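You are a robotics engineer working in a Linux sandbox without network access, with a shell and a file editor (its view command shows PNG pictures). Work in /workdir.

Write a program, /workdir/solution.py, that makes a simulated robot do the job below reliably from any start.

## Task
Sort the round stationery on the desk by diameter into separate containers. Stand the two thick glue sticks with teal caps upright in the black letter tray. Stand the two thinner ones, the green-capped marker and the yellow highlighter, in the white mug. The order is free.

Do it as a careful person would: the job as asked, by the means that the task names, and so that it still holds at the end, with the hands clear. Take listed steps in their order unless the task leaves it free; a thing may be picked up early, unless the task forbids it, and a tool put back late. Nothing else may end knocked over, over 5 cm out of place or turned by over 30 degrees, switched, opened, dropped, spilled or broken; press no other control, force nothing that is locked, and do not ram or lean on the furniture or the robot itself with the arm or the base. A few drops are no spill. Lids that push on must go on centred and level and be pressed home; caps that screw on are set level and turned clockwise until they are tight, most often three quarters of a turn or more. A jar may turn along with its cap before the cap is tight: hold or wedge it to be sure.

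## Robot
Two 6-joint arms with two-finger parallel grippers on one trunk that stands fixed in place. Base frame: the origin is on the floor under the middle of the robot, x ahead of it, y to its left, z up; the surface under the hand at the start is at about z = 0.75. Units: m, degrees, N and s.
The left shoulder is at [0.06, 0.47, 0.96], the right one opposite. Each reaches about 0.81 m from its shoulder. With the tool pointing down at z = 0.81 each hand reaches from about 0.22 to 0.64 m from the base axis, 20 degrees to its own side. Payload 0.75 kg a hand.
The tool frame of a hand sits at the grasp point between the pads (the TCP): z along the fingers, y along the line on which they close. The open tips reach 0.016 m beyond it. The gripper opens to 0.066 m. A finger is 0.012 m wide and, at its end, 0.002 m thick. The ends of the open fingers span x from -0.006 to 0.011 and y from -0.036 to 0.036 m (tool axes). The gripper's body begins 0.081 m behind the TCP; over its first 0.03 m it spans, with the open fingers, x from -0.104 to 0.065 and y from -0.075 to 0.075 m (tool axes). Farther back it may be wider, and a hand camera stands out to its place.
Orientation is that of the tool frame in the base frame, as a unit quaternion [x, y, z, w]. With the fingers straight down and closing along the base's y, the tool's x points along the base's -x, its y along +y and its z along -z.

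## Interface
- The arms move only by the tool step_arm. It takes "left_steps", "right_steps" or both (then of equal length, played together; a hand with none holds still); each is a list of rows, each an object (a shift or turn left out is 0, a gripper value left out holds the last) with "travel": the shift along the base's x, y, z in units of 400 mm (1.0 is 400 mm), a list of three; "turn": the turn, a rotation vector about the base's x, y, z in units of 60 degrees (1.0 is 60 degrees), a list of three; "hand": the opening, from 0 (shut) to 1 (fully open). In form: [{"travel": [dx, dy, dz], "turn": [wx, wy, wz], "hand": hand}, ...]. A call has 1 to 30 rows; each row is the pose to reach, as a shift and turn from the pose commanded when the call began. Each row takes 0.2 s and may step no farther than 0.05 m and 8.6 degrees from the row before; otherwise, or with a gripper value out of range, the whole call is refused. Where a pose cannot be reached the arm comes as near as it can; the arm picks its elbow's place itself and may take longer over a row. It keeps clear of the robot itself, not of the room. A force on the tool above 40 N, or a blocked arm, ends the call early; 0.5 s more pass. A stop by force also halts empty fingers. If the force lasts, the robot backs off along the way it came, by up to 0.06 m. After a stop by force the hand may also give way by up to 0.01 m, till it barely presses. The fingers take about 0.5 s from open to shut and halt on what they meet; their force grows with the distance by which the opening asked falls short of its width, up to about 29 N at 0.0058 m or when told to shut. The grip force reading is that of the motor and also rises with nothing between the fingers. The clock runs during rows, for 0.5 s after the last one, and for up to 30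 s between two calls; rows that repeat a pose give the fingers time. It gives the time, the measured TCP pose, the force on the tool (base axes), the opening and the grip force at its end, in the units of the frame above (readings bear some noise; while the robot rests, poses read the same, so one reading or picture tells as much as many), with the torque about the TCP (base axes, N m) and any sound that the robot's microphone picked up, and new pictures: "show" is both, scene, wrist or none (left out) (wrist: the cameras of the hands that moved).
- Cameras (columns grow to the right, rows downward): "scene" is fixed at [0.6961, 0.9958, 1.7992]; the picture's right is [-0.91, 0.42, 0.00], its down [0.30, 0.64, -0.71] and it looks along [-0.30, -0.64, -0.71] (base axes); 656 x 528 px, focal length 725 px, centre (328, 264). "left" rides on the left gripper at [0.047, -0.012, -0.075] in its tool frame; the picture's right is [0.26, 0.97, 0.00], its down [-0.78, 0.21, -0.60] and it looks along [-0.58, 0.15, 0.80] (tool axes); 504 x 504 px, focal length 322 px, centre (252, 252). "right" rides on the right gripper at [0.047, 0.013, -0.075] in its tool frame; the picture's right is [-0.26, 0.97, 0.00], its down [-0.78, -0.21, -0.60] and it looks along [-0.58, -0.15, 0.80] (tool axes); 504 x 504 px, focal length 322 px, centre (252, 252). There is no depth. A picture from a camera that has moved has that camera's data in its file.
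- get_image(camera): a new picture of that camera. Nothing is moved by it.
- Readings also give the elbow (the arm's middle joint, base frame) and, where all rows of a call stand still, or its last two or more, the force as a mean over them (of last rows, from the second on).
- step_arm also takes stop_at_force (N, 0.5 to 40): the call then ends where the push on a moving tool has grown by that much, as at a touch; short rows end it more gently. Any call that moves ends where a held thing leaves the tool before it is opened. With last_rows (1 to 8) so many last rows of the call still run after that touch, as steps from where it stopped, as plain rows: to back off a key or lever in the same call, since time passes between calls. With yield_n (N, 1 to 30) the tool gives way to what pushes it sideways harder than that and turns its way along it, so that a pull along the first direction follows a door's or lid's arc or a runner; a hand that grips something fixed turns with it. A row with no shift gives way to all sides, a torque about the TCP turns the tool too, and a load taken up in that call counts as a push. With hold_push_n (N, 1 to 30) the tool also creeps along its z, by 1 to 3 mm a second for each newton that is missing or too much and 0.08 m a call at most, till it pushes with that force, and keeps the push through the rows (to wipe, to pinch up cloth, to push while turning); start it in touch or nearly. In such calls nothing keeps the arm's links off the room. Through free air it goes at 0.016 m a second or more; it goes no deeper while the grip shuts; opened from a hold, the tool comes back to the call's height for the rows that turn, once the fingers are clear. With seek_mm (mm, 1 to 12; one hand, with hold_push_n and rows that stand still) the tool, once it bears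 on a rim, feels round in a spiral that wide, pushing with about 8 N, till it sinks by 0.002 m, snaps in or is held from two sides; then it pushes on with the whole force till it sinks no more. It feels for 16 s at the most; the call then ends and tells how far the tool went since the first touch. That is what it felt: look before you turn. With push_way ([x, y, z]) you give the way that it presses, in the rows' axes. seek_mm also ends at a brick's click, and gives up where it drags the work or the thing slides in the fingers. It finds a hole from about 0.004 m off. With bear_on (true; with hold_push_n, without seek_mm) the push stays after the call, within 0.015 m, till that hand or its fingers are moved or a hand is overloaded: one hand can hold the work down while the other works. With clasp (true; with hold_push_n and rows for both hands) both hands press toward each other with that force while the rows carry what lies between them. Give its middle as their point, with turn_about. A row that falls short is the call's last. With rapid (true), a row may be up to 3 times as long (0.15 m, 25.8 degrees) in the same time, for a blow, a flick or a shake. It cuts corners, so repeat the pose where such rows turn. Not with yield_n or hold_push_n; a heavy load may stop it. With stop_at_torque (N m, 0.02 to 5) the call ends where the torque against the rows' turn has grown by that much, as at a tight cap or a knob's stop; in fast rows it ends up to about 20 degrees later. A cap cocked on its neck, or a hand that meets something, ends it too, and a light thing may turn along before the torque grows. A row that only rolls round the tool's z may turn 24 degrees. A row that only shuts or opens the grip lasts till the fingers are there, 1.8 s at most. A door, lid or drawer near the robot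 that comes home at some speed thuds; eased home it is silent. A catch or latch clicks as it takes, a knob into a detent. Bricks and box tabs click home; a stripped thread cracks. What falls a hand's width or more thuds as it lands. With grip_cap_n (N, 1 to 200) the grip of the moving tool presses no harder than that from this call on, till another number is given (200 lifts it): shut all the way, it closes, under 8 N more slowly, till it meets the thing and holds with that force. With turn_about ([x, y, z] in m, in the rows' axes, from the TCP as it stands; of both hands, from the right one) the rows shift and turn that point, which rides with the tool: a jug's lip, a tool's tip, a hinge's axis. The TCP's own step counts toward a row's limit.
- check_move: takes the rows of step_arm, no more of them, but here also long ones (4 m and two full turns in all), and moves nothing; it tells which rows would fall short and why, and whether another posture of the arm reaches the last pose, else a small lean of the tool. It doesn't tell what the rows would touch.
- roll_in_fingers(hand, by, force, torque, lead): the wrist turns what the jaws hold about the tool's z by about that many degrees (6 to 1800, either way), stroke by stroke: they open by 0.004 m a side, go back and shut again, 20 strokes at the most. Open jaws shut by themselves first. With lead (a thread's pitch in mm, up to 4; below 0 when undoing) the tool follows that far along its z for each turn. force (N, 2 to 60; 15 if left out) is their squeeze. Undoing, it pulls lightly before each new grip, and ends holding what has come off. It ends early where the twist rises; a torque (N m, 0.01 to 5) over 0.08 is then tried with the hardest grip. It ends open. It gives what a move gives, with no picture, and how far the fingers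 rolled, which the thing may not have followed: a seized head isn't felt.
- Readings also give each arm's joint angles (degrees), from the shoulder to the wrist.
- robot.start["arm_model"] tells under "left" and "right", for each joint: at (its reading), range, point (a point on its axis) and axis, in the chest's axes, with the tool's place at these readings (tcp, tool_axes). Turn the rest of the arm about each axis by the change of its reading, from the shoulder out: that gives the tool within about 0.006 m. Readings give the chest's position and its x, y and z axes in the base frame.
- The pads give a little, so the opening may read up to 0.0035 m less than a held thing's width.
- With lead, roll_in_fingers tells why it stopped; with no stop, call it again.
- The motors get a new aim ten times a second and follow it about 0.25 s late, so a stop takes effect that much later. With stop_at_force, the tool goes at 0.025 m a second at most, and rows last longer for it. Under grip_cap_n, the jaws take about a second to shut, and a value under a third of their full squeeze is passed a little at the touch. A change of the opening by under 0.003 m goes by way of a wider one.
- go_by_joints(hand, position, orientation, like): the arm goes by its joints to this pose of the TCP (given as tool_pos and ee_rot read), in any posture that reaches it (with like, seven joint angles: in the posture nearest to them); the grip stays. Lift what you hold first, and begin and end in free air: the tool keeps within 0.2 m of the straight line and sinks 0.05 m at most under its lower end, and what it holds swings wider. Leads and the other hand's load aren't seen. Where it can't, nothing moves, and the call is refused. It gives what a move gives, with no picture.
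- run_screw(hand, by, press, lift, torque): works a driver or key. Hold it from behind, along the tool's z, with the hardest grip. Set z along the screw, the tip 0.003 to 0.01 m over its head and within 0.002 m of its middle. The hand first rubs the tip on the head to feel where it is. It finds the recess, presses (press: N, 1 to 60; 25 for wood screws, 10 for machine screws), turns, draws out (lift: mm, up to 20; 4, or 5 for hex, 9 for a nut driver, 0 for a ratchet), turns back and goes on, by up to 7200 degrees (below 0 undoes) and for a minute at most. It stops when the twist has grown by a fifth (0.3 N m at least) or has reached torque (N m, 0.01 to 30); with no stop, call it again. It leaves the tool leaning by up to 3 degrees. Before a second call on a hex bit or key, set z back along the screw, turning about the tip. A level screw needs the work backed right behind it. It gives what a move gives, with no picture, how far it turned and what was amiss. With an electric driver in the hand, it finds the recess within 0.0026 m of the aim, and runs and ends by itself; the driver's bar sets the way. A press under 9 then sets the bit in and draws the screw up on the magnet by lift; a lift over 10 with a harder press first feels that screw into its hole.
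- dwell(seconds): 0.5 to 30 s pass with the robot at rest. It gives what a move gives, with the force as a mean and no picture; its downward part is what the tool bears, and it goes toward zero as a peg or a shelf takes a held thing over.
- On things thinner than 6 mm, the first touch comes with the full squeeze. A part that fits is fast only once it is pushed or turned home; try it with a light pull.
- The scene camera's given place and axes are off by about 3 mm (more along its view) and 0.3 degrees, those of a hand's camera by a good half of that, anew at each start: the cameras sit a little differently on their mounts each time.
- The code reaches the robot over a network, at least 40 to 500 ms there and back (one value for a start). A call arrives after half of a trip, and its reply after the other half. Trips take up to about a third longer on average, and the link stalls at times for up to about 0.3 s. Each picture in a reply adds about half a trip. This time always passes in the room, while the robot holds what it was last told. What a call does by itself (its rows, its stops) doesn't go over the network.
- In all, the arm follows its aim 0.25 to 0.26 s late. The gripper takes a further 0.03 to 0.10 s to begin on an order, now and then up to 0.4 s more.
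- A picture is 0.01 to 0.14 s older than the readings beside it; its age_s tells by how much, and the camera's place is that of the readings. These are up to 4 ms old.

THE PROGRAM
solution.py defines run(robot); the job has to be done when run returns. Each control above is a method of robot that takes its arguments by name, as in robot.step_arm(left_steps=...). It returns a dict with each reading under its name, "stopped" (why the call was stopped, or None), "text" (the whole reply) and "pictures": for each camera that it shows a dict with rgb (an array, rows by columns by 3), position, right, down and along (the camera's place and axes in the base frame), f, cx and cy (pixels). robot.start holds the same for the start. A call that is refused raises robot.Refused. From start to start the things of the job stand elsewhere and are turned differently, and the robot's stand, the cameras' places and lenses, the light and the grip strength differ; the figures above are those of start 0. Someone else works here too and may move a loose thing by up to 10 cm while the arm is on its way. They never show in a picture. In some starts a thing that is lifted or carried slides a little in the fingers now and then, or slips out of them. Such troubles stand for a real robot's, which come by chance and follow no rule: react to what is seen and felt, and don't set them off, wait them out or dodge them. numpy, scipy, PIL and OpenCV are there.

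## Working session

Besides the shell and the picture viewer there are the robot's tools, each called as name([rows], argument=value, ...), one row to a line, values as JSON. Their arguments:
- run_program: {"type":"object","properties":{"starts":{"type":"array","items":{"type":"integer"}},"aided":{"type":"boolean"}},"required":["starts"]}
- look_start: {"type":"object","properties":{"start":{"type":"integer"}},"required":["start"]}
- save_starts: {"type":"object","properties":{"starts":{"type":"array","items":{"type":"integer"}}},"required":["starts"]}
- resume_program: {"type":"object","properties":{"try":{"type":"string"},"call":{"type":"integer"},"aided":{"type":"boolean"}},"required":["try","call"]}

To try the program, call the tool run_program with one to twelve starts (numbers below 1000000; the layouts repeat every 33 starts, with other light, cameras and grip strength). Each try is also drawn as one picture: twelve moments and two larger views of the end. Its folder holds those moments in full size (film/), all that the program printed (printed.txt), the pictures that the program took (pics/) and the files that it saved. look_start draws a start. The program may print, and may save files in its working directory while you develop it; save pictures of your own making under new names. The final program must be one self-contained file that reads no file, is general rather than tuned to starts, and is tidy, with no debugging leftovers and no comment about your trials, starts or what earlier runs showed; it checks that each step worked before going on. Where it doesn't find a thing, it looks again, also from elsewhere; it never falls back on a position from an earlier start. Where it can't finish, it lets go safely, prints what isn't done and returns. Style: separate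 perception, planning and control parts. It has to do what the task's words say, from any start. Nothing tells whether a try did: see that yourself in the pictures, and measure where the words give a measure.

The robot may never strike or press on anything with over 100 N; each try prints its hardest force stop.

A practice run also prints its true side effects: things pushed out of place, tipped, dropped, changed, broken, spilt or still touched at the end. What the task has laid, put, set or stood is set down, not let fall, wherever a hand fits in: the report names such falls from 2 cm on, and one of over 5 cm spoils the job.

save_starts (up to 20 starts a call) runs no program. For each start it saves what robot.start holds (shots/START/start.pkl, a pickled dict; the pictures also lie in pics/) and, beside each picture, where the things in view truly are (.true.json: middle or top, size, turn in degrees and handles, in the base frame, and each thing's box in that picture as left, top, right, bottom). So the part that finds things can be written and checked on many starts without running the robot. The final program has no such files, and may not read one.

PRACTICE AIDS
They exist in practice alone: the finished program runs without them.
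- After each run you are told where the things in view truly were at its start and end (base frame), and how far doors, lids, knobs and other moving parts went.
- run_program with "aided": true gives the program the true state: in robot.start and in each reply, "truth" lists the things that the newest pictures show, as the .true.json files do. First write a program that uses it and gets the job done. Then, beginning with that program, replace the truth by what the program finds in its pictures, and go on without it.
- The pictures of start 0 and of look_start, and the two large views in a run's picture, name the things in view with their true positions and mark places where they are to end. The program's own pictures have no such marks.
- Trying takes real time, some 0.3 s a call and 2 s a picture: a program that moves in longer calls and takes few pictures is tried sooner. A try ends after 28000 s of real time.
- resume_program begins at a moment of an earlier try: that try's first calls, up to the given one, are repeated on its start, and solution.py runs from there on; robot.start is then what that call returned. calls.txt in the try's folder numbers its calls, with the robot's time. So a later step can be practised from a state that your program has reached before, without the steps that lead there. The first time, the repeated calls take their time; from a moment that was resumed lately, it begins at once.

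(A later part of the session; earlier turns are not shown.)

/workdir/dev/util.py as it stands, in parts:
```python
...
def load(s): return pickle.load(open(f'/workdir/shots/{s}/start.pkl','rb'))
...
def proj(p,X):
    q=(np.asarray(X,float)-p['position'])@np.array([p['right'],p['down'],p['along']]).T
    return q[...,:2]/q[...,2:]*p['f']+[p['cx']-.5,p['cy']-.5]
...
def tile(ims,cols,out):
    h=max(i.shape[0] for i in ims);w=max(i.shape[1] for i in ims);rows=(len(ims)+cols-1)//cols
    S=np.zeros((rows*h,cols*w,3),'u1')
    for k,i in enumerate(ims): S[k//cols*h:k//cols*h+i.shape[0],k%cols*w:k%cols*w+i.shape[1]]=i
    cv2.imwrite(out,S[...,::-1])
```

View /workdir/dev/a.png

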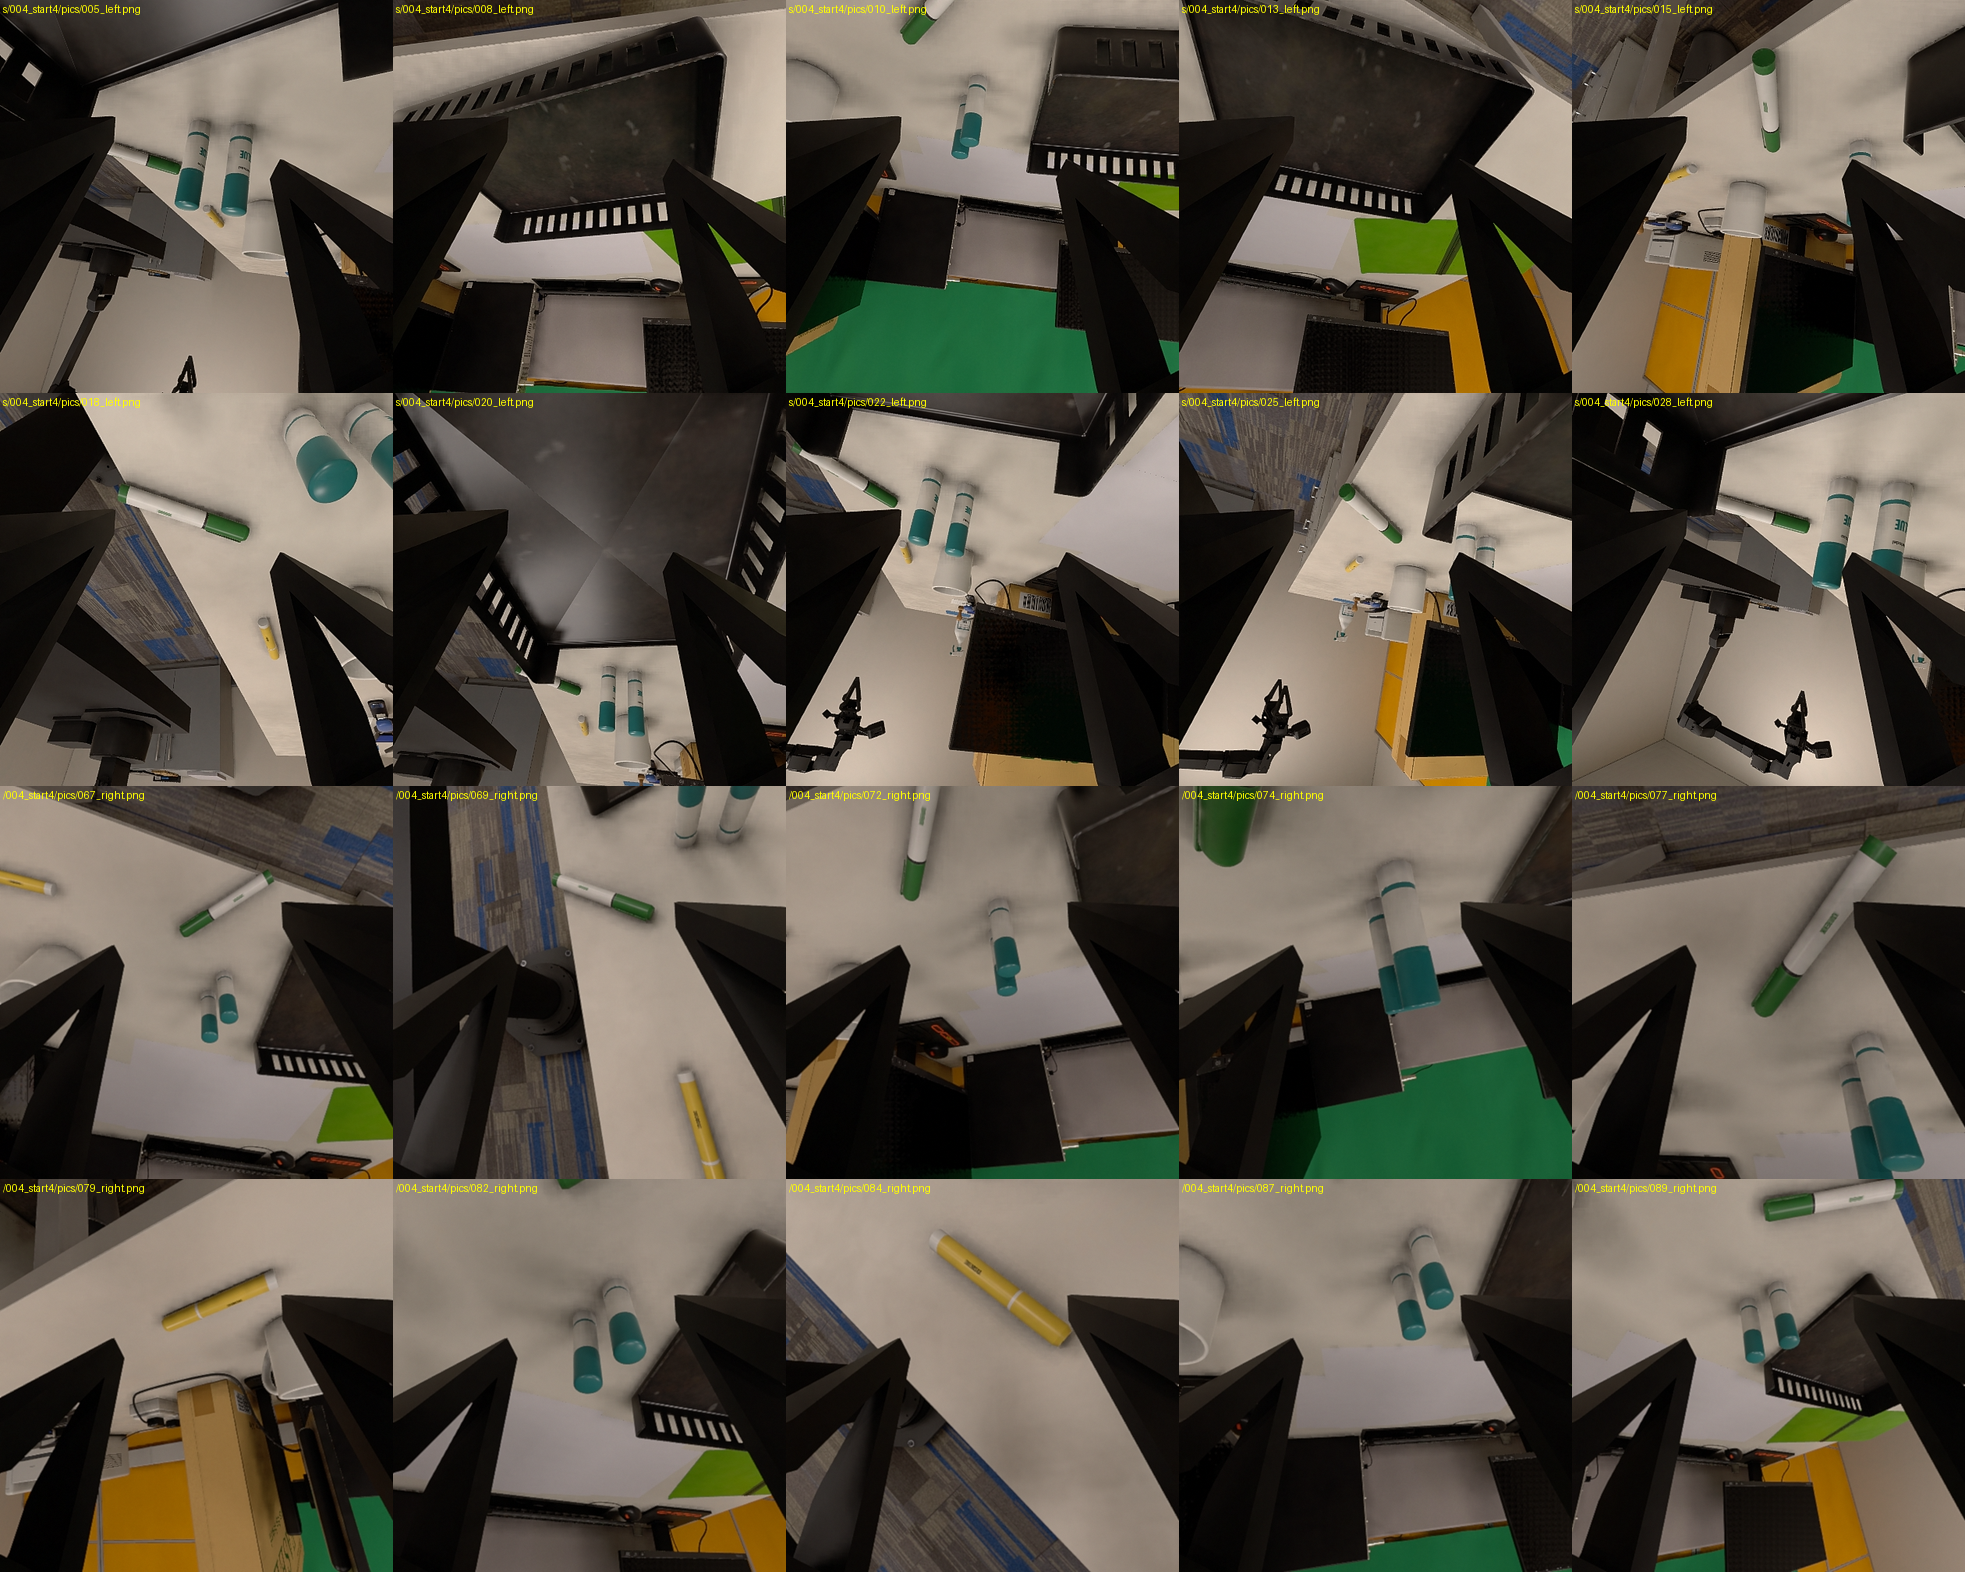

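```bash
cd /workdir/dev; cat > zoom.py <<'E'
from util import *
ims=[]
for name in('glue stick','marker pen','highlighter','mug'):
    c=[]
    for s in(1,4,9):
        for tag,side,q,r in pickle.load(open(f'../runs/004_start{s}/log.pkl','rb')):
            if tag!='look': continue
            p=r['pictures'][side]
            for t in r['truth']:
                if t['name']==name:
                    d=(t['centre']-p['position'])@p['along'];u=proj(p,t['centre'])
                    if d>0 and 130<u[0]<380 and 70<u[1]<300: c.append((d*(.8 if side=='left' else 1),u,p['rgb'],max(t['size'])*.6*p['f']/d))
    c.sort(key=lambda x:x[0])
    for _,(cx,cy),im,h in c[:4]:
        k=220/(h+10)
        ims.append(cv2.warpAffine(im,np.array([[k,0,220-k*cx],[0,k,220-k*cy]]),(440,440),flags=cv2.INTER_CUBIC))
tile(ims,4,'a.png')
E
python3 zoom.py
```

```text
(no output)
```

View /workdir/dev/a.png

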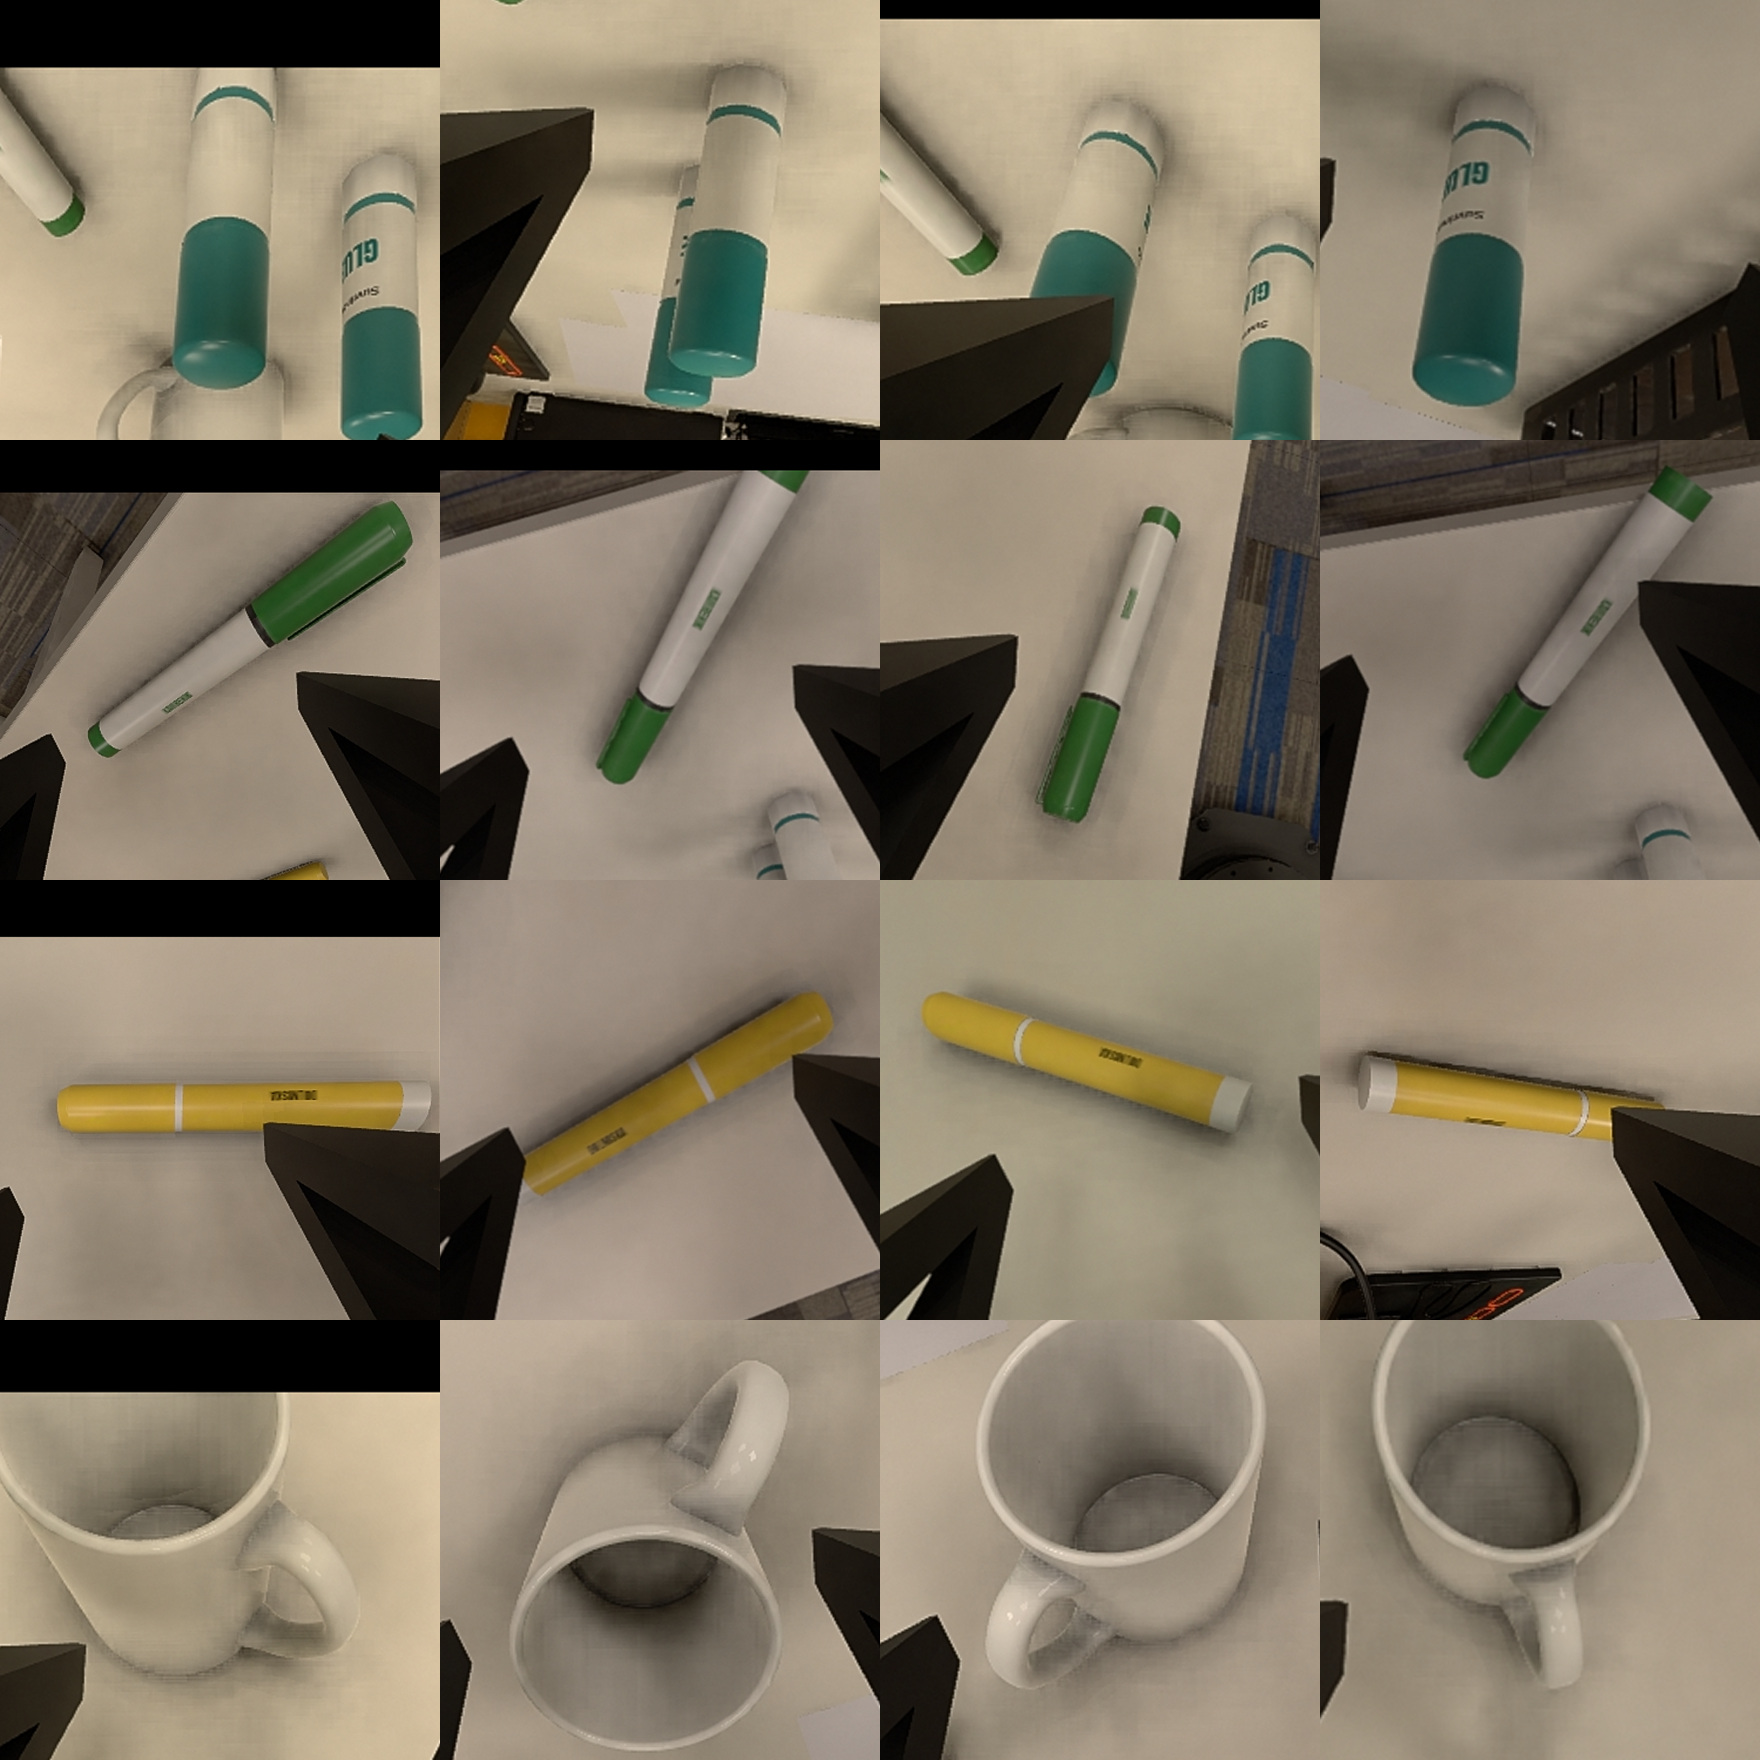

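```bash
cd /workdir; cat > src/1_geometry.py <<'E'


# ---------------------------------------------------------------- geometry

def turn(axis, angle):
    """Rotation matrices about the x (0), y (1) or z (2) axis."""
    angle = np.asarray(angle, float)
    i, j = ((1, 2), (2, 0), (0, 1))[axis]
    R = np.zeros(angle.shape + (3, 3))
    R[..., axis, axis] = 1
    R[..., i, i] = R[..., j, j] = np.cos(angle)
    R[..., j, i] = np.sin(angle)
    R[..., i, j] = -np.sin(angle)
    return R


def pose(R=np.eye(3), p=(0, 0, 0)):
    R, p = np.asarray(R, float), np.asarray(p, float)
    T = np.zeros(np.broadcast_shapes(R.shape[:-2], p.shape[:-1]) + (4, 4))
    T[..., :3, :3], T[..., :3, 3], T[..., 3, 3] = R, p, 1
    return T


def shifted(T, by):
    return pose(T[..., :3, :3], T[..., :3, 3] + by)


def twisted(T, twist):
    """T turned about its own origin by twist[:3] and shifted by twist[3:]."""
    return pose(Rotation.from_rotvec(twist[:3]).as_matrix() @ T[:3, :3], T[:3, 3] + twist[3:])


def twist_between(A, B):
    return np.r_[Rotation.from_matrix(B[:3, :3] @ A[:3, :3].T).as_rotvec(), B[:3, 3] - A[:3, 3]]


def carry(T, points):
    return points @ np.swapaxes(T[..., :3, :3], -1, -2) + T[..., None, :3, 3]


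def unit(v):
    return v / np.maximum(norm(v, axis=-1, keepdims=True), 1e-12)


def heading(angle):
    angle = np.asarray(angle, float)
    return np.stack([np.cos(angle), np.sin(angle), np.zeros_like(angle)], -1)


def lying(yaw):
    """Orientation whose z axis is level and points along yaw."""
    return turn(2, yaw) @ turn(1, np.pi / 2)


def box_distance(points, low, high):
    out = np.maximum(np.asarray(low) - points, points - np.asarray(high))
    return norm(np.maximum(out, 0), axis=-1) + np.minimum(out.max(-1), 0)


def tube_distance(points, inner, outer, low, high):
    radial = np.hypot(points[..., 0], points[..., 1])
    return box_distance(np.stack([radial, points[..., 2]], -1), (inner, low), (outer, high))


class Chain:
    """Kinematics of one arm, and its outline as a set of balls."""

    LIMITS = np.radians([[-175, 175], [-104, 70], [2, 178], [-175, 175], [-105, 126], [-175, 175]])
    UPPER_ARM = np.array([0.05955, 0, 0.3])
    FOREARM, HAND = 0.3, 0.2
    # In mm, tool axes: a finger's (x values, y beyond the pad, z, radius), the body's (x, y, z, radius).
    FINGER = [((0, 5), 1.5, 13.5, 2.5), ((-4, 6), 5, 0, 5.5), ((-9, 8), 9, -15, 8),
              ((-13, 10), 13, -32, 11), ((-19, 0, 19), 15, -52, 12), ((-9, 9), 15, -68, 13)]
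    BODY = [(0, y, -90, 24) for y in range(-57, 58, 19)] + [
        (-5, 0, -118, 38), (-80, 11, -112, 28), (-80, -11, -112, 28), (-52, 0, -122, 18),
        (53, 13, -81, 16), (32, 10, -86, 12), (0, 0, -160, 36), (0, 0, -200, 40)]

    def __init__(self, side, model, chest):
        self.side = side
        self.sign = 1 if side == "right" else -1
        self.shoulder = np.add(chest, model["point"][1])

    def frames(self, q):
        """Poses of the six joints' frames, and of the tool."""
        q = np.asarray(q, float)
        R, p, out = np.eye(3), self.shoulder, []
        reach = {1: self.UPPER_ARM, 2: (0, 0, self.FOREARM), 5: (0, 0, self.HAND)}
        for j, axis in enumerate((2, 1, 1, 2, 1, 2)):
            R = R @ turn(axis, q[..., j] * (self.sign if axis == 2 else 1))
            out.append(pose(R, p))
            p = p + R @ reach.get(j, (0, 0, 0))
        return out + [pose(R, p)]

    def tool(self, q):
        return self.frames(q)[-1]

    def jacobian(self, q):
        """The tool's twist for a unit turn of each joint (6 x 6)."""
        *joints, tool = self.frames(q)
        axes = [F[:3, k] * (self.sign if k == 2 else 1) for F, k in zip(joints, (2, 1, 1, 2, 1, 2))]
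        return np.array([np.r_[a, np.cross(a, tool[:3, 3] - F[:3, 3])] for a, F in zip(axes, joints)]).T

    def gravity(self, q):
        """Torque (N m) that each joint needs to bear the arm's weight."""
        frames = self.frames(q)
        masses = [(1, 0.79, self.UPPER_ARM / 2), (2, 0.73, (0, 0, 0.21)), (5, 0.72, (-0.012, 0, 0.1))]
        torque = np.zeros(6)
        for link, mass, middle in masses:
            at = carry(frames[link], np.array([middle], float))[0]
            for j, k in enumerate((2, 1, 1, 2, 1, 2)[:link + 1]):
                axis = frames[j][:3, k] * (self.sign if k == 2 else 1)
                torque[j] += 9.81 * mass * np.cross(axis, at - frames[j][:3, 3])[2]
        return torque

    def postures(self, T, margin=0.08):
        """Both wrist solutions for the tool poses T, and which of them the arm can take."""
        R = T[..., :3, :3]
        wrist = T[..., :3, 3] - self.HAND * R[..., 2] - self.shoulder
        waist = np.arctan2(wrist[..., 1], wrist[..., 0])
        out, upper = np.hypot(wrist[..., 0], wrist[..., 1]), norm(self.UPPER_ARM)
        offset = np.arctan2(self.UPPER_ARM[0], self.UPPER_ARM[2])
        cosine = (out ** 2 + wrist[..., 2] ** 2 - upper ** 2 - self.FOREARM ** 2) / (2 * upper * self.FOREARM)
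        bend = np.arccos(np.clip(cosine, -1, 1))
        lean = np.arctan2(out, wrist[..., 2]) - np.arctan2(
            self.FOREARM * np.sin(bend), upper + self.FOREARM * np.cos(bend))
        M = np.swapaxes(turn(2, waist) @ turn(1, lean + bend), -1, -2) @ R
        q = np.stack([np.stack([
            self.sign * waist, lean - offset, bend + offset,
            self.sign * np.arctan2(f * M[..., 1, 2], f * M[..., 0, 2]),
            f * np.arccos(np.clip(M[..., 2, 2], -1, 1)),
            self.sign * np.arctan2(f * M[..., 2, 1], -f * M[..., 2, 0])], -1) for f in (1, -1)], -2)
        inside = (q > self.LIMITS[:, 0] + margin) & (q < self.LIMITS[:, 1] - margin)
        return q, inside.all(-1) & (abs(cosine) < 1 - margin)[..., None]

    def hand_balls(self, opening):
        """Middles (tool frame) and radii of the balls that cover the hand; the fingers come first."""
        fingers = [(x, k * (opening * 500 + y), z, r) for xs, y, z, r in self.FINGER for x in xs for k in (1, -1)]
        body = [(x, y * self.sign, z, r) for x, y, z, r in self.BODY]
        balls = np.array(fingers + body) / 1000
        return balls[:, :3], balls[:, 3]

    def link_balls(self, q):
        """Middles and radii of the balls that cover the forearm and the upper arm."""
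        frames = self.frames(q)
        elbow, wrist = frames[2][..., None, :3, 3], frames[4][..., None, :3, 3]
        part = np.linspace(0, 1, 7)[1:, None]
        middles = np.concatenate([wrist + part * (elbow - wrist), elbow + part[:4] * (self.shoulder - elbow)], -2)
        return middles, np.full(10, 0.038)

    def balls(self, q, opening):
        (hand, hand_radii), (links, link_radii) = self.hand_balls(opening), self.link_balls(q)
        return np.concatenate([carry(self.tool(q), hand), links], -2), np.r_[hand_radii, link_radii]
E
cat > src/0_head.py <<'E'
"""Sorts round stationery: the glue sticks into the letter tray, the two pens into the mug."""

from dataclasses import dataclass

import cv2
import numpy as np
from numpy.linalg import inv, norm
from scipy.spatial.transform import Rotation

DESK = 0.75
UP = np.array([0.0, 0.0, 1.0])
DEG = np.pi / 180
MM = 0.001
FULL_OPENING = 0.066
E
cat > src/2_shapes.py <<'E'


# ---------------------------------------------------------------- perception: the things' shapes
#
# Each shape gives its distance field (for occlusion and for planning) and its outline as seen from an eye.
# An outline is one row per mark: place (3), tangent (3), outward direction (3), bulge, ridge width.
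# A mark of width 0 is a step down in the shape's colour channel, any other is a ridge of that width.

def marks(place, tangent, outward, bulge=0.0, width=0.0):
    rows = np.zeros((len(place), 11))
    rows[:, :3], rows[:, 3:6], rows[:, 6:9], rows[:, 9], rows[:, 10] = place, tangent, outward, bulge, width
    return rows


def line_marks(a, b, outward, spacing):
    a, b = np.asarray(a, float), np.asarray(b, float)
    count = max(int(norm(b - a) / spacing), 2)
    return marks(a + ((np.arange(count) + 0.5) / count)[:, None] * (b - a), unit(b - a), outward)


def ring_marks(radius, z, angles, outward=None, bulge=0.0, width=0.0):
    radial = heading(angles)
    return marks(radius * radial + z * UP, np.cross(UP, radial), radial if outward is None else outward, bulge, width)


def box_outline(low, high, eye, spacing, inset=0.0):
    """The edges of a box that part a face turned toward the eye from one turned away."""
    corners, rows = np.array([low, high], float), []
    for k in range(3):
        i, j = (k + 1) % 3, (k + 2) % 3
        for a, b in ((0, 0), (0, 1), (1, 0), (1, 1)):
            if ((eye[i] > corners[a, i]) == bool(a)) != ((eye[j] > corners[b, j]) == bool(b)):
                ends, outward = corners.copy(), np.zeros(3)
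                ends[:, i], ends[:, j] = corners[a, i], corners[b, j]
                ends[:, k] += inset, -inset
                outward[[i, j]] = 2 * a - 1, 2 * b - 1
                if ends[1, k] > ends[0, k]:
                    rows.append(line_marks(ends[0], ends[1], outward, spacing))
    return np.vstack(rows) if rows else np.zeros((0, 11))


@dataclass
class Rod:
    """A pen or glue stick: origin in its middle, z toward its cap."""
    length: float
    radius: float
    channel: str
    contrast: float
    bands: tuple            # coloured stretches from the foot: (from, to, radius)
    rounding: float         # of the cap's edge
    stripes: tuple = ()     # thin coloured rings: (at, width)

    def distance(self, points):
        return tube_distance(points, -1, self.radius, -self.length / 2, self.length / 2)

    def outline(self, eye):
        facing, off_axis, rows = np.arctan2(eye[1], eye[0]), np.hypot(eye[0], eye[1]), []
        spread = np.arccos(min(self.radius / max(off_axis, 1e-9), 1))
        near = facing + np.linspace(-0.7, 0.7, 7) * spread
        far = facing + np.pi + np.linspace(-0.7, 0.7, 7) * (np.pi - spread)
        for start, end, radius in self.bands:
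            low, high = start - self.length / 2, end - self.length / 2
            top = end >= self.length
            for side in heading([facing - spread, facing + spread]):
                rows.append(line_marks(radius * side + (low + MM) * UP,
                                       radius * side + (high - MM - top * self.rounding) * UP, side, 4 * MM))
            for z, way, is_end, bulge in ((low, -1, start <= 0, 0), (high, 1, top, top * self.rounding)):
                face_seen = is_end and (eye[2] - z) * way > 0
                rows.append(ring_marks(radius - bulge, z - bulge, far if face_seen else near,
                                       None if face_seen else way * UP, bulge))
        rows += [ring_marks(self.radius, at - self.length / 2, near, UP, 0, width) for at, width in self.stripes]
        return np.vstack(rows)

    def rests(self):
        """The ways it can rest on a level surface."""
        standing = [pose(p=self.length / 2 * UP)] if self.stripes else []
        return standing + [pose(lying(yaw), self.radius * UP) for yaw in np.arange(0, 360, 10) * DEG]


class Mug:
    """Origin in the middle of its foot."""
    channel, contrast = "light", 0.06
    radius, inner, height, floor = 0.039, 0.035, 0.095, 0.010

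    def distance(self, points):
        return np.minimum(tube_distance(points, self.inner, self.radius, 0, self.height),
                          tube_distance(points, -1, self.radius, 0, self.floor))

    def outline(self, eye):
        return ring_marks(0.037, 0.0935, np.arange(0, 360, 7.5) * DEG, width=0.0035)

    def rests(self):
        return [pose()]


class Tray:
    """Origin under the middle of its floor; the long sides run along y."""
    channel, contrast = "dark", 0.6
    half, height, floor = np.array([0.1255, 0.1705]), 0.065, 0.004

    def distance(self, points):
        rim = box_distance(points[..., :2], -self.half, self.half)
        flat = np.stack([rim, points[..., 2]], -1)
        return np.minimum(box_distance(flat, (-0.004, 0), (0.002, self.height)),
                          box_distance(flat, (-1, 0), (0, self.floor)))

    def outline(self, eye):
        return box_outline(np.r_[-self.half, 0], np.r_[self.half, self.height], eye, 0.012, 0.015)

    def rests(self):
        return [pose(turn(2, yaw)) for yaw in np.arange(0, 180, 4) * DEG]


class Monitor:
    """Origin on the desk under the screen's near edge; x runs along the screen, y is the way it faces."""
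    channel, contrast = "dark", 0.6
    panel = (0, -0.016, 0.108), (0.53, 0, 0.412)
    behind = [((0.10, -0.10, 0), (0.42, 0, 0.40)), ((0.13, -0.15, 0), (0.42, 0.11, 0.04)),
              ((0.13, -0.42, 0), (0.75, -0.10, 0.55))]

    def distance(self, points):
        return np.min([box_distance(points, *box) for box in [self.panel] + self.behind], 0)

    def outline(self, eye):
        rows = box_outline(*self.panel, eye, 0.01, 0.004)
        return rows[rows[:, 0] < 0.2]

    def rests(self):
        return [pose(turn(2, yaw)) for yaw in np.arange(-12, 13, 3) * DEG]


GLUE_STICK = Rod(0.097, 0.0122, "teal", 0.15, ((0.060, 0.097, 0.0122),), 0.003, ((0.017, 0.003),))
MARKER = Rod(0.135, 0.009, "green", 0.12, ((0.0, 0.008, 0.0085), (0.091, 0.135, 0.009)), 0.004)
HIGHLIGHTER = Rod(0.122, 0.0083, "yellow", 0.25, ((0.008, 0.078, 0.008), (0.081, 0.122, 0.0083)), 0.004)
E
cat > src/3_pictures.py <<'E'


# ---------------------------------------------------------------- perception: pictures

class Picture:
    """One picture, split into the colour channels in which the things stand out."""

    FINGER = np.array([(x, y, z) for xs, ys, z in [((-4, 9), (-2, 4), 18), ((-26, 24), (1, 25), -32),
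                                                   ((-33, 34), (1, 28), -50), ((-25, 25), (1, 28), -70)]
                       for x in xs for y in ys]) * MM

    def __init__(self, camera, data):
        self.camera = camera
        self.told = pose(np.array([data["right"], data["down"], data["along"]]).T, data["position"])
        self.told[:3, :3] = Rotation.from_matrix(self.told[:3, :3]).as_matrix()
        self.T = self.told
        self.f, self.centre = data["f"], np.array([data["cx"], data["cy"]]) - 0.5
        rgb = cv2.GaussianBlur(np.asarray(data["rgb"], np.float32), (0, 0), 0.7)
        self.size = np.array(rgb.shape[1::-1])
        r, g, b = np.moveaxis(rgb / self.white(rgb), -1, 0)
        light = (r + g + b) / 3
        self.channels = {
            "light": np.minimum(np.minimum(r, g), b),
            "dark": -np.log(light + 0.2),
            "teal": np.maximum(np.minimum(g, b) - r - 0.6 * abs(g - b), 0),
            "green": np.maximum(g - np.maximum(r, b) - 0.6 * abs(r - b), 0),
            "yellow": np.maximum(np.minimum(r, g) - b - abs(r - 1.1 * g), 0)}
        self.black = np.maximum(np.maximum(r, g), b) < 0.33
        self.usable = np.ones(light.shape, np.float32)
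        self.blurred = {}

    @staticmethod
    def white(rgb):
        """The desk's colour: the median of the bright pixels that have little colour."""
        pixels = rgb[::4, ::4].reshape(-1, 3)
        plain = pixels[pixels.min(1) >= 0.6 * pixels.max(1)]
        level = plain.sum(1)
        return np.maximum(np.median(plain[level >= 0.65 * np.percentile(level, 97)], 0), 1).astype(np.float32)

    def project(self, points):
        """Pixels and depths of points in the base frame."""
        local = (points - self.T[:3, 3]) @ self.T[:3, :3]
        return self.f * local[..., :2] / np.maximum(local[..., 2:], 5 * MM) + self.centre, local[..., 2]

    def rays(self, pixels):
        flat = (np.asarray(pixels, float) - self.centre) / self.f
        return np.concatenate([flat, np.ones_like(flat[..., :1])], -1) @ self.T[:3, :3].T

    def blank_robot(self, balls, fingers=None):
        """Marks as unusable the black pixels where the arms (balls) or this hand's fingers (tool, opening) are."""
        mask = np.zeros(self.usable.shape, np.uint8)
        for middles, radii in balls:
            pixels, depths = self.project(middles)
            for pixel, depth, radius in zip(pixels, depths, radii):
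                if depth > 0.06:
                    cv2.circle(mask, tuple(int(v) for v in pixel), int(self.f * (radius + 0.02) / depth), 1, -1)
        if fingers is not None:
            tool, opening = fingers
            for way in (1, -1):
                corners = (self.FINGER + (0, opening / 2, 0)) * (1, way, 1)
                local = carry(inv(self.told) @ tool, corners)
                pixels = self.f * local[:, :2] / np.maximum(local[:, 2:], 3 * MM) + self.centre
                cv2.fillConvexPoly(mask, cv2.convexHull(pixels.astype(np.int32)), 1)
            mask = cv2.dilate(mask, np.ones((9, 9), np.uint8))
        self.usable = 1 - cv2.dilate(mask & self.black, np.ones((5, 5), np.uint8)).astype(np.float32)

    @staticmethod
    def read(image, pixels, outside=None):
        flat = pixels.reshape(-1, pixels.shape[-2], 2).astype(np.float32)
        border = cv2.BORDER_REPLICATE if outside is None else cv2.BORDER_CONSTANT
        parts = [cv2.remap(image, flat[k:k + 30000], None, cv2.INTER_LINEAR, borderMode=border, borderValue=outside or 0)
                 for k in range(0, len(flat), 30000)]
        return np.concatenate(parts).reshape(pixels.shape[:-1])

    def response(self, shape, pixels, normals, widths, blur=0):
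        """How strongly marks show at these pixels (1 is a clear mark), and whether they are in view."""
        if (shape.channel, blur) not in self.blurred:
            plain = self.channels[shape.channel]
            self.blurred[shape.channel, blur] = cv2.GaussianBlur(plain, (0, 0), blur) if blur else plain
        image = self.blurred[shape.channel, blur]
        step = normals * np.hypot(np.maximum(widths, 1.5), 1.5 * blur)[..., None]
        inner, outer = self.read(image, pixels - step), self.read(image, pixels + step)
        strength = inner - outer
        if np.any(widths):
            strength = np.where(widths > 0, self.read(image, pixels) - (inner + outer) / 2, strength)
        return strength / shape.contrast, self.read(self.usable, pixels, outside=0) > 0.99


class Outline:
    """A shape's marks at one pose, as they fall into one picture."""

    def __init__(self, picture, shape, T, hidden=None):
        self.picture, self.shape = picture, shape
        eye = picture.T[:3, 3]
        rows = shape.outline((eye - T[:3, 3]) @ T[:3, :3])
        places = carry(T, rows[:, :3])
        pixels, depths = picture.project(places)
        tangents, outwards = (picture.project(places + 1e-4 * rows[:, k:k + 3] @ T[:3, :3].T)[0] - pixels for k in (3, 6))
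        normals = unit(tangents[:, ::-1] * (1, -1))
        normals *= np.where(np.sum(normals * outwards, 1, keepdims=True) < 0, -1, 1)
        self.count = len(rows)
        keep = depths > 0.03
        if hidden is not None and keep.any():
            keep[keep] = ~hidden(places[keep], eye)
        self.places, self.normals, self.depths = places[keep], normals[keep], depths[keep]
        self.scale = picture.f / self.depths
        self.bulge = self.normals * (rows[keep, 9] * self.scale)[:, None]
        self.pixels, self.widths = pixels[keep] + self.bulge, rows[keep, 10] * self.scale

    def motion(self, pivot):
        """The marks' pixel shift for a unit twist of the shape about pivot (marks x 2 x 6)."""
        R, flat = self.picture.T[:3, :3], (self.pixels - self.picture.centre) / self.picture.f
        slope = (R.T[:2] - flat[:, :, None] * R[:, 2]) * self.scale[:, None, None]
        return np.concatenate([np.cross((self.places - pivot)[:, None], slope), slope], -1)

    def score(self, pixels, blur):
        """Summed evidence for each set of mark positions; a mark in view that does not show counts against it."""
        strength, seen = self.picture.response(self.shape, pixels, self.normals, self.widths, blur)
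        return np.sum(seen * (np.tanh(strength * (1 + 0.3 * blur)) - 0.15), -1)

    def measure(self, reach):
        """For each mark: the offset along its normal at which it shows best, whether it shows, whether it is in view."""
        if not len(self.pixels):
            return np.zeros(0), np.zeros(0, bool), np.zeros(0, bool)
        offsets = np.arange(-reach - 0.5, reach + 0.75, 0.5)
        strength, seen = self.picture.response(
            self.shape, self.pixels + offsets[:, None, None] * self.normals, self.normals, self.widths)
        before, at, after = strength[:-2], strength[1:-1], strength[2:]
        peaks = np.where((at >= before) & (at > after) & seen[1:-1], at, 0)
        best = np.argmax(np.minimum(peaks, 2) * (1 - 0.5 * (offsets[1:-1, None] / reach) ** 2), 0), np.arange(len(self.pixels))
        curve = np.minimum(before[best] - 2 * at[best] + after[best], -1e-9)
        fine = np.clip(0.5 * (before[best] - after[best]) / curve, -0.5, 0.5)
        return offsets[1:-1][best[0]] + 0.5 * fine, peaks[best] > 0.35, seen[len(offsets) // 2]
E
cat > dev/lib.py <<'E'
import glob,types,sys
def build(files=None):
    return ''.join(open(f).read() for f in sorted(glob.glob('/workdir/src/*.py')))
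_src=build();open('/tmp/_built.py','w').write(_src)
sys.path.insert(0,'/tmp')
from _built import *
import _built as S
E
cat > dev/colors.py <<'E'
from lib import *
from util import *
ims=[]
for s,c in((7,'scene'),(24,'scene'),(1,'right'),(19,'left')):
    d=load(s)['pictures'][c];p=Picture(c,d)
    col=np.stack([p.channels['yellow']/.5,p.channels['green']/.24,p.channels['teal']/.3],-1)
    ims+=[d['rgb'],(np.clip(col,0,1)*255).astype('u1')]
L=pickle.load(open('../runs/004_start4/log.pkl','rb'));L=[x for x in L if x[0]=='look']
for k in(4,27):
    _,sd,_,r=L[k];d=r['pictures'][sd];p=Picture(sd,d)
    col=np.stack([p.channels['yellow']/.5,p.channels['green']/.24,p.channels['teal']/.3],-1)
    ims+=[d['rgb'],(np.clip(col,0,1)*255).astype('u1')]
tile([cv2.resize(i,None,fx=.7,fy=.7,interpolation=cv2.INTER_AREA) for i in ims],4,'a.png')
E
cd dev; python3 colors.py
```

```text
(no output)
```

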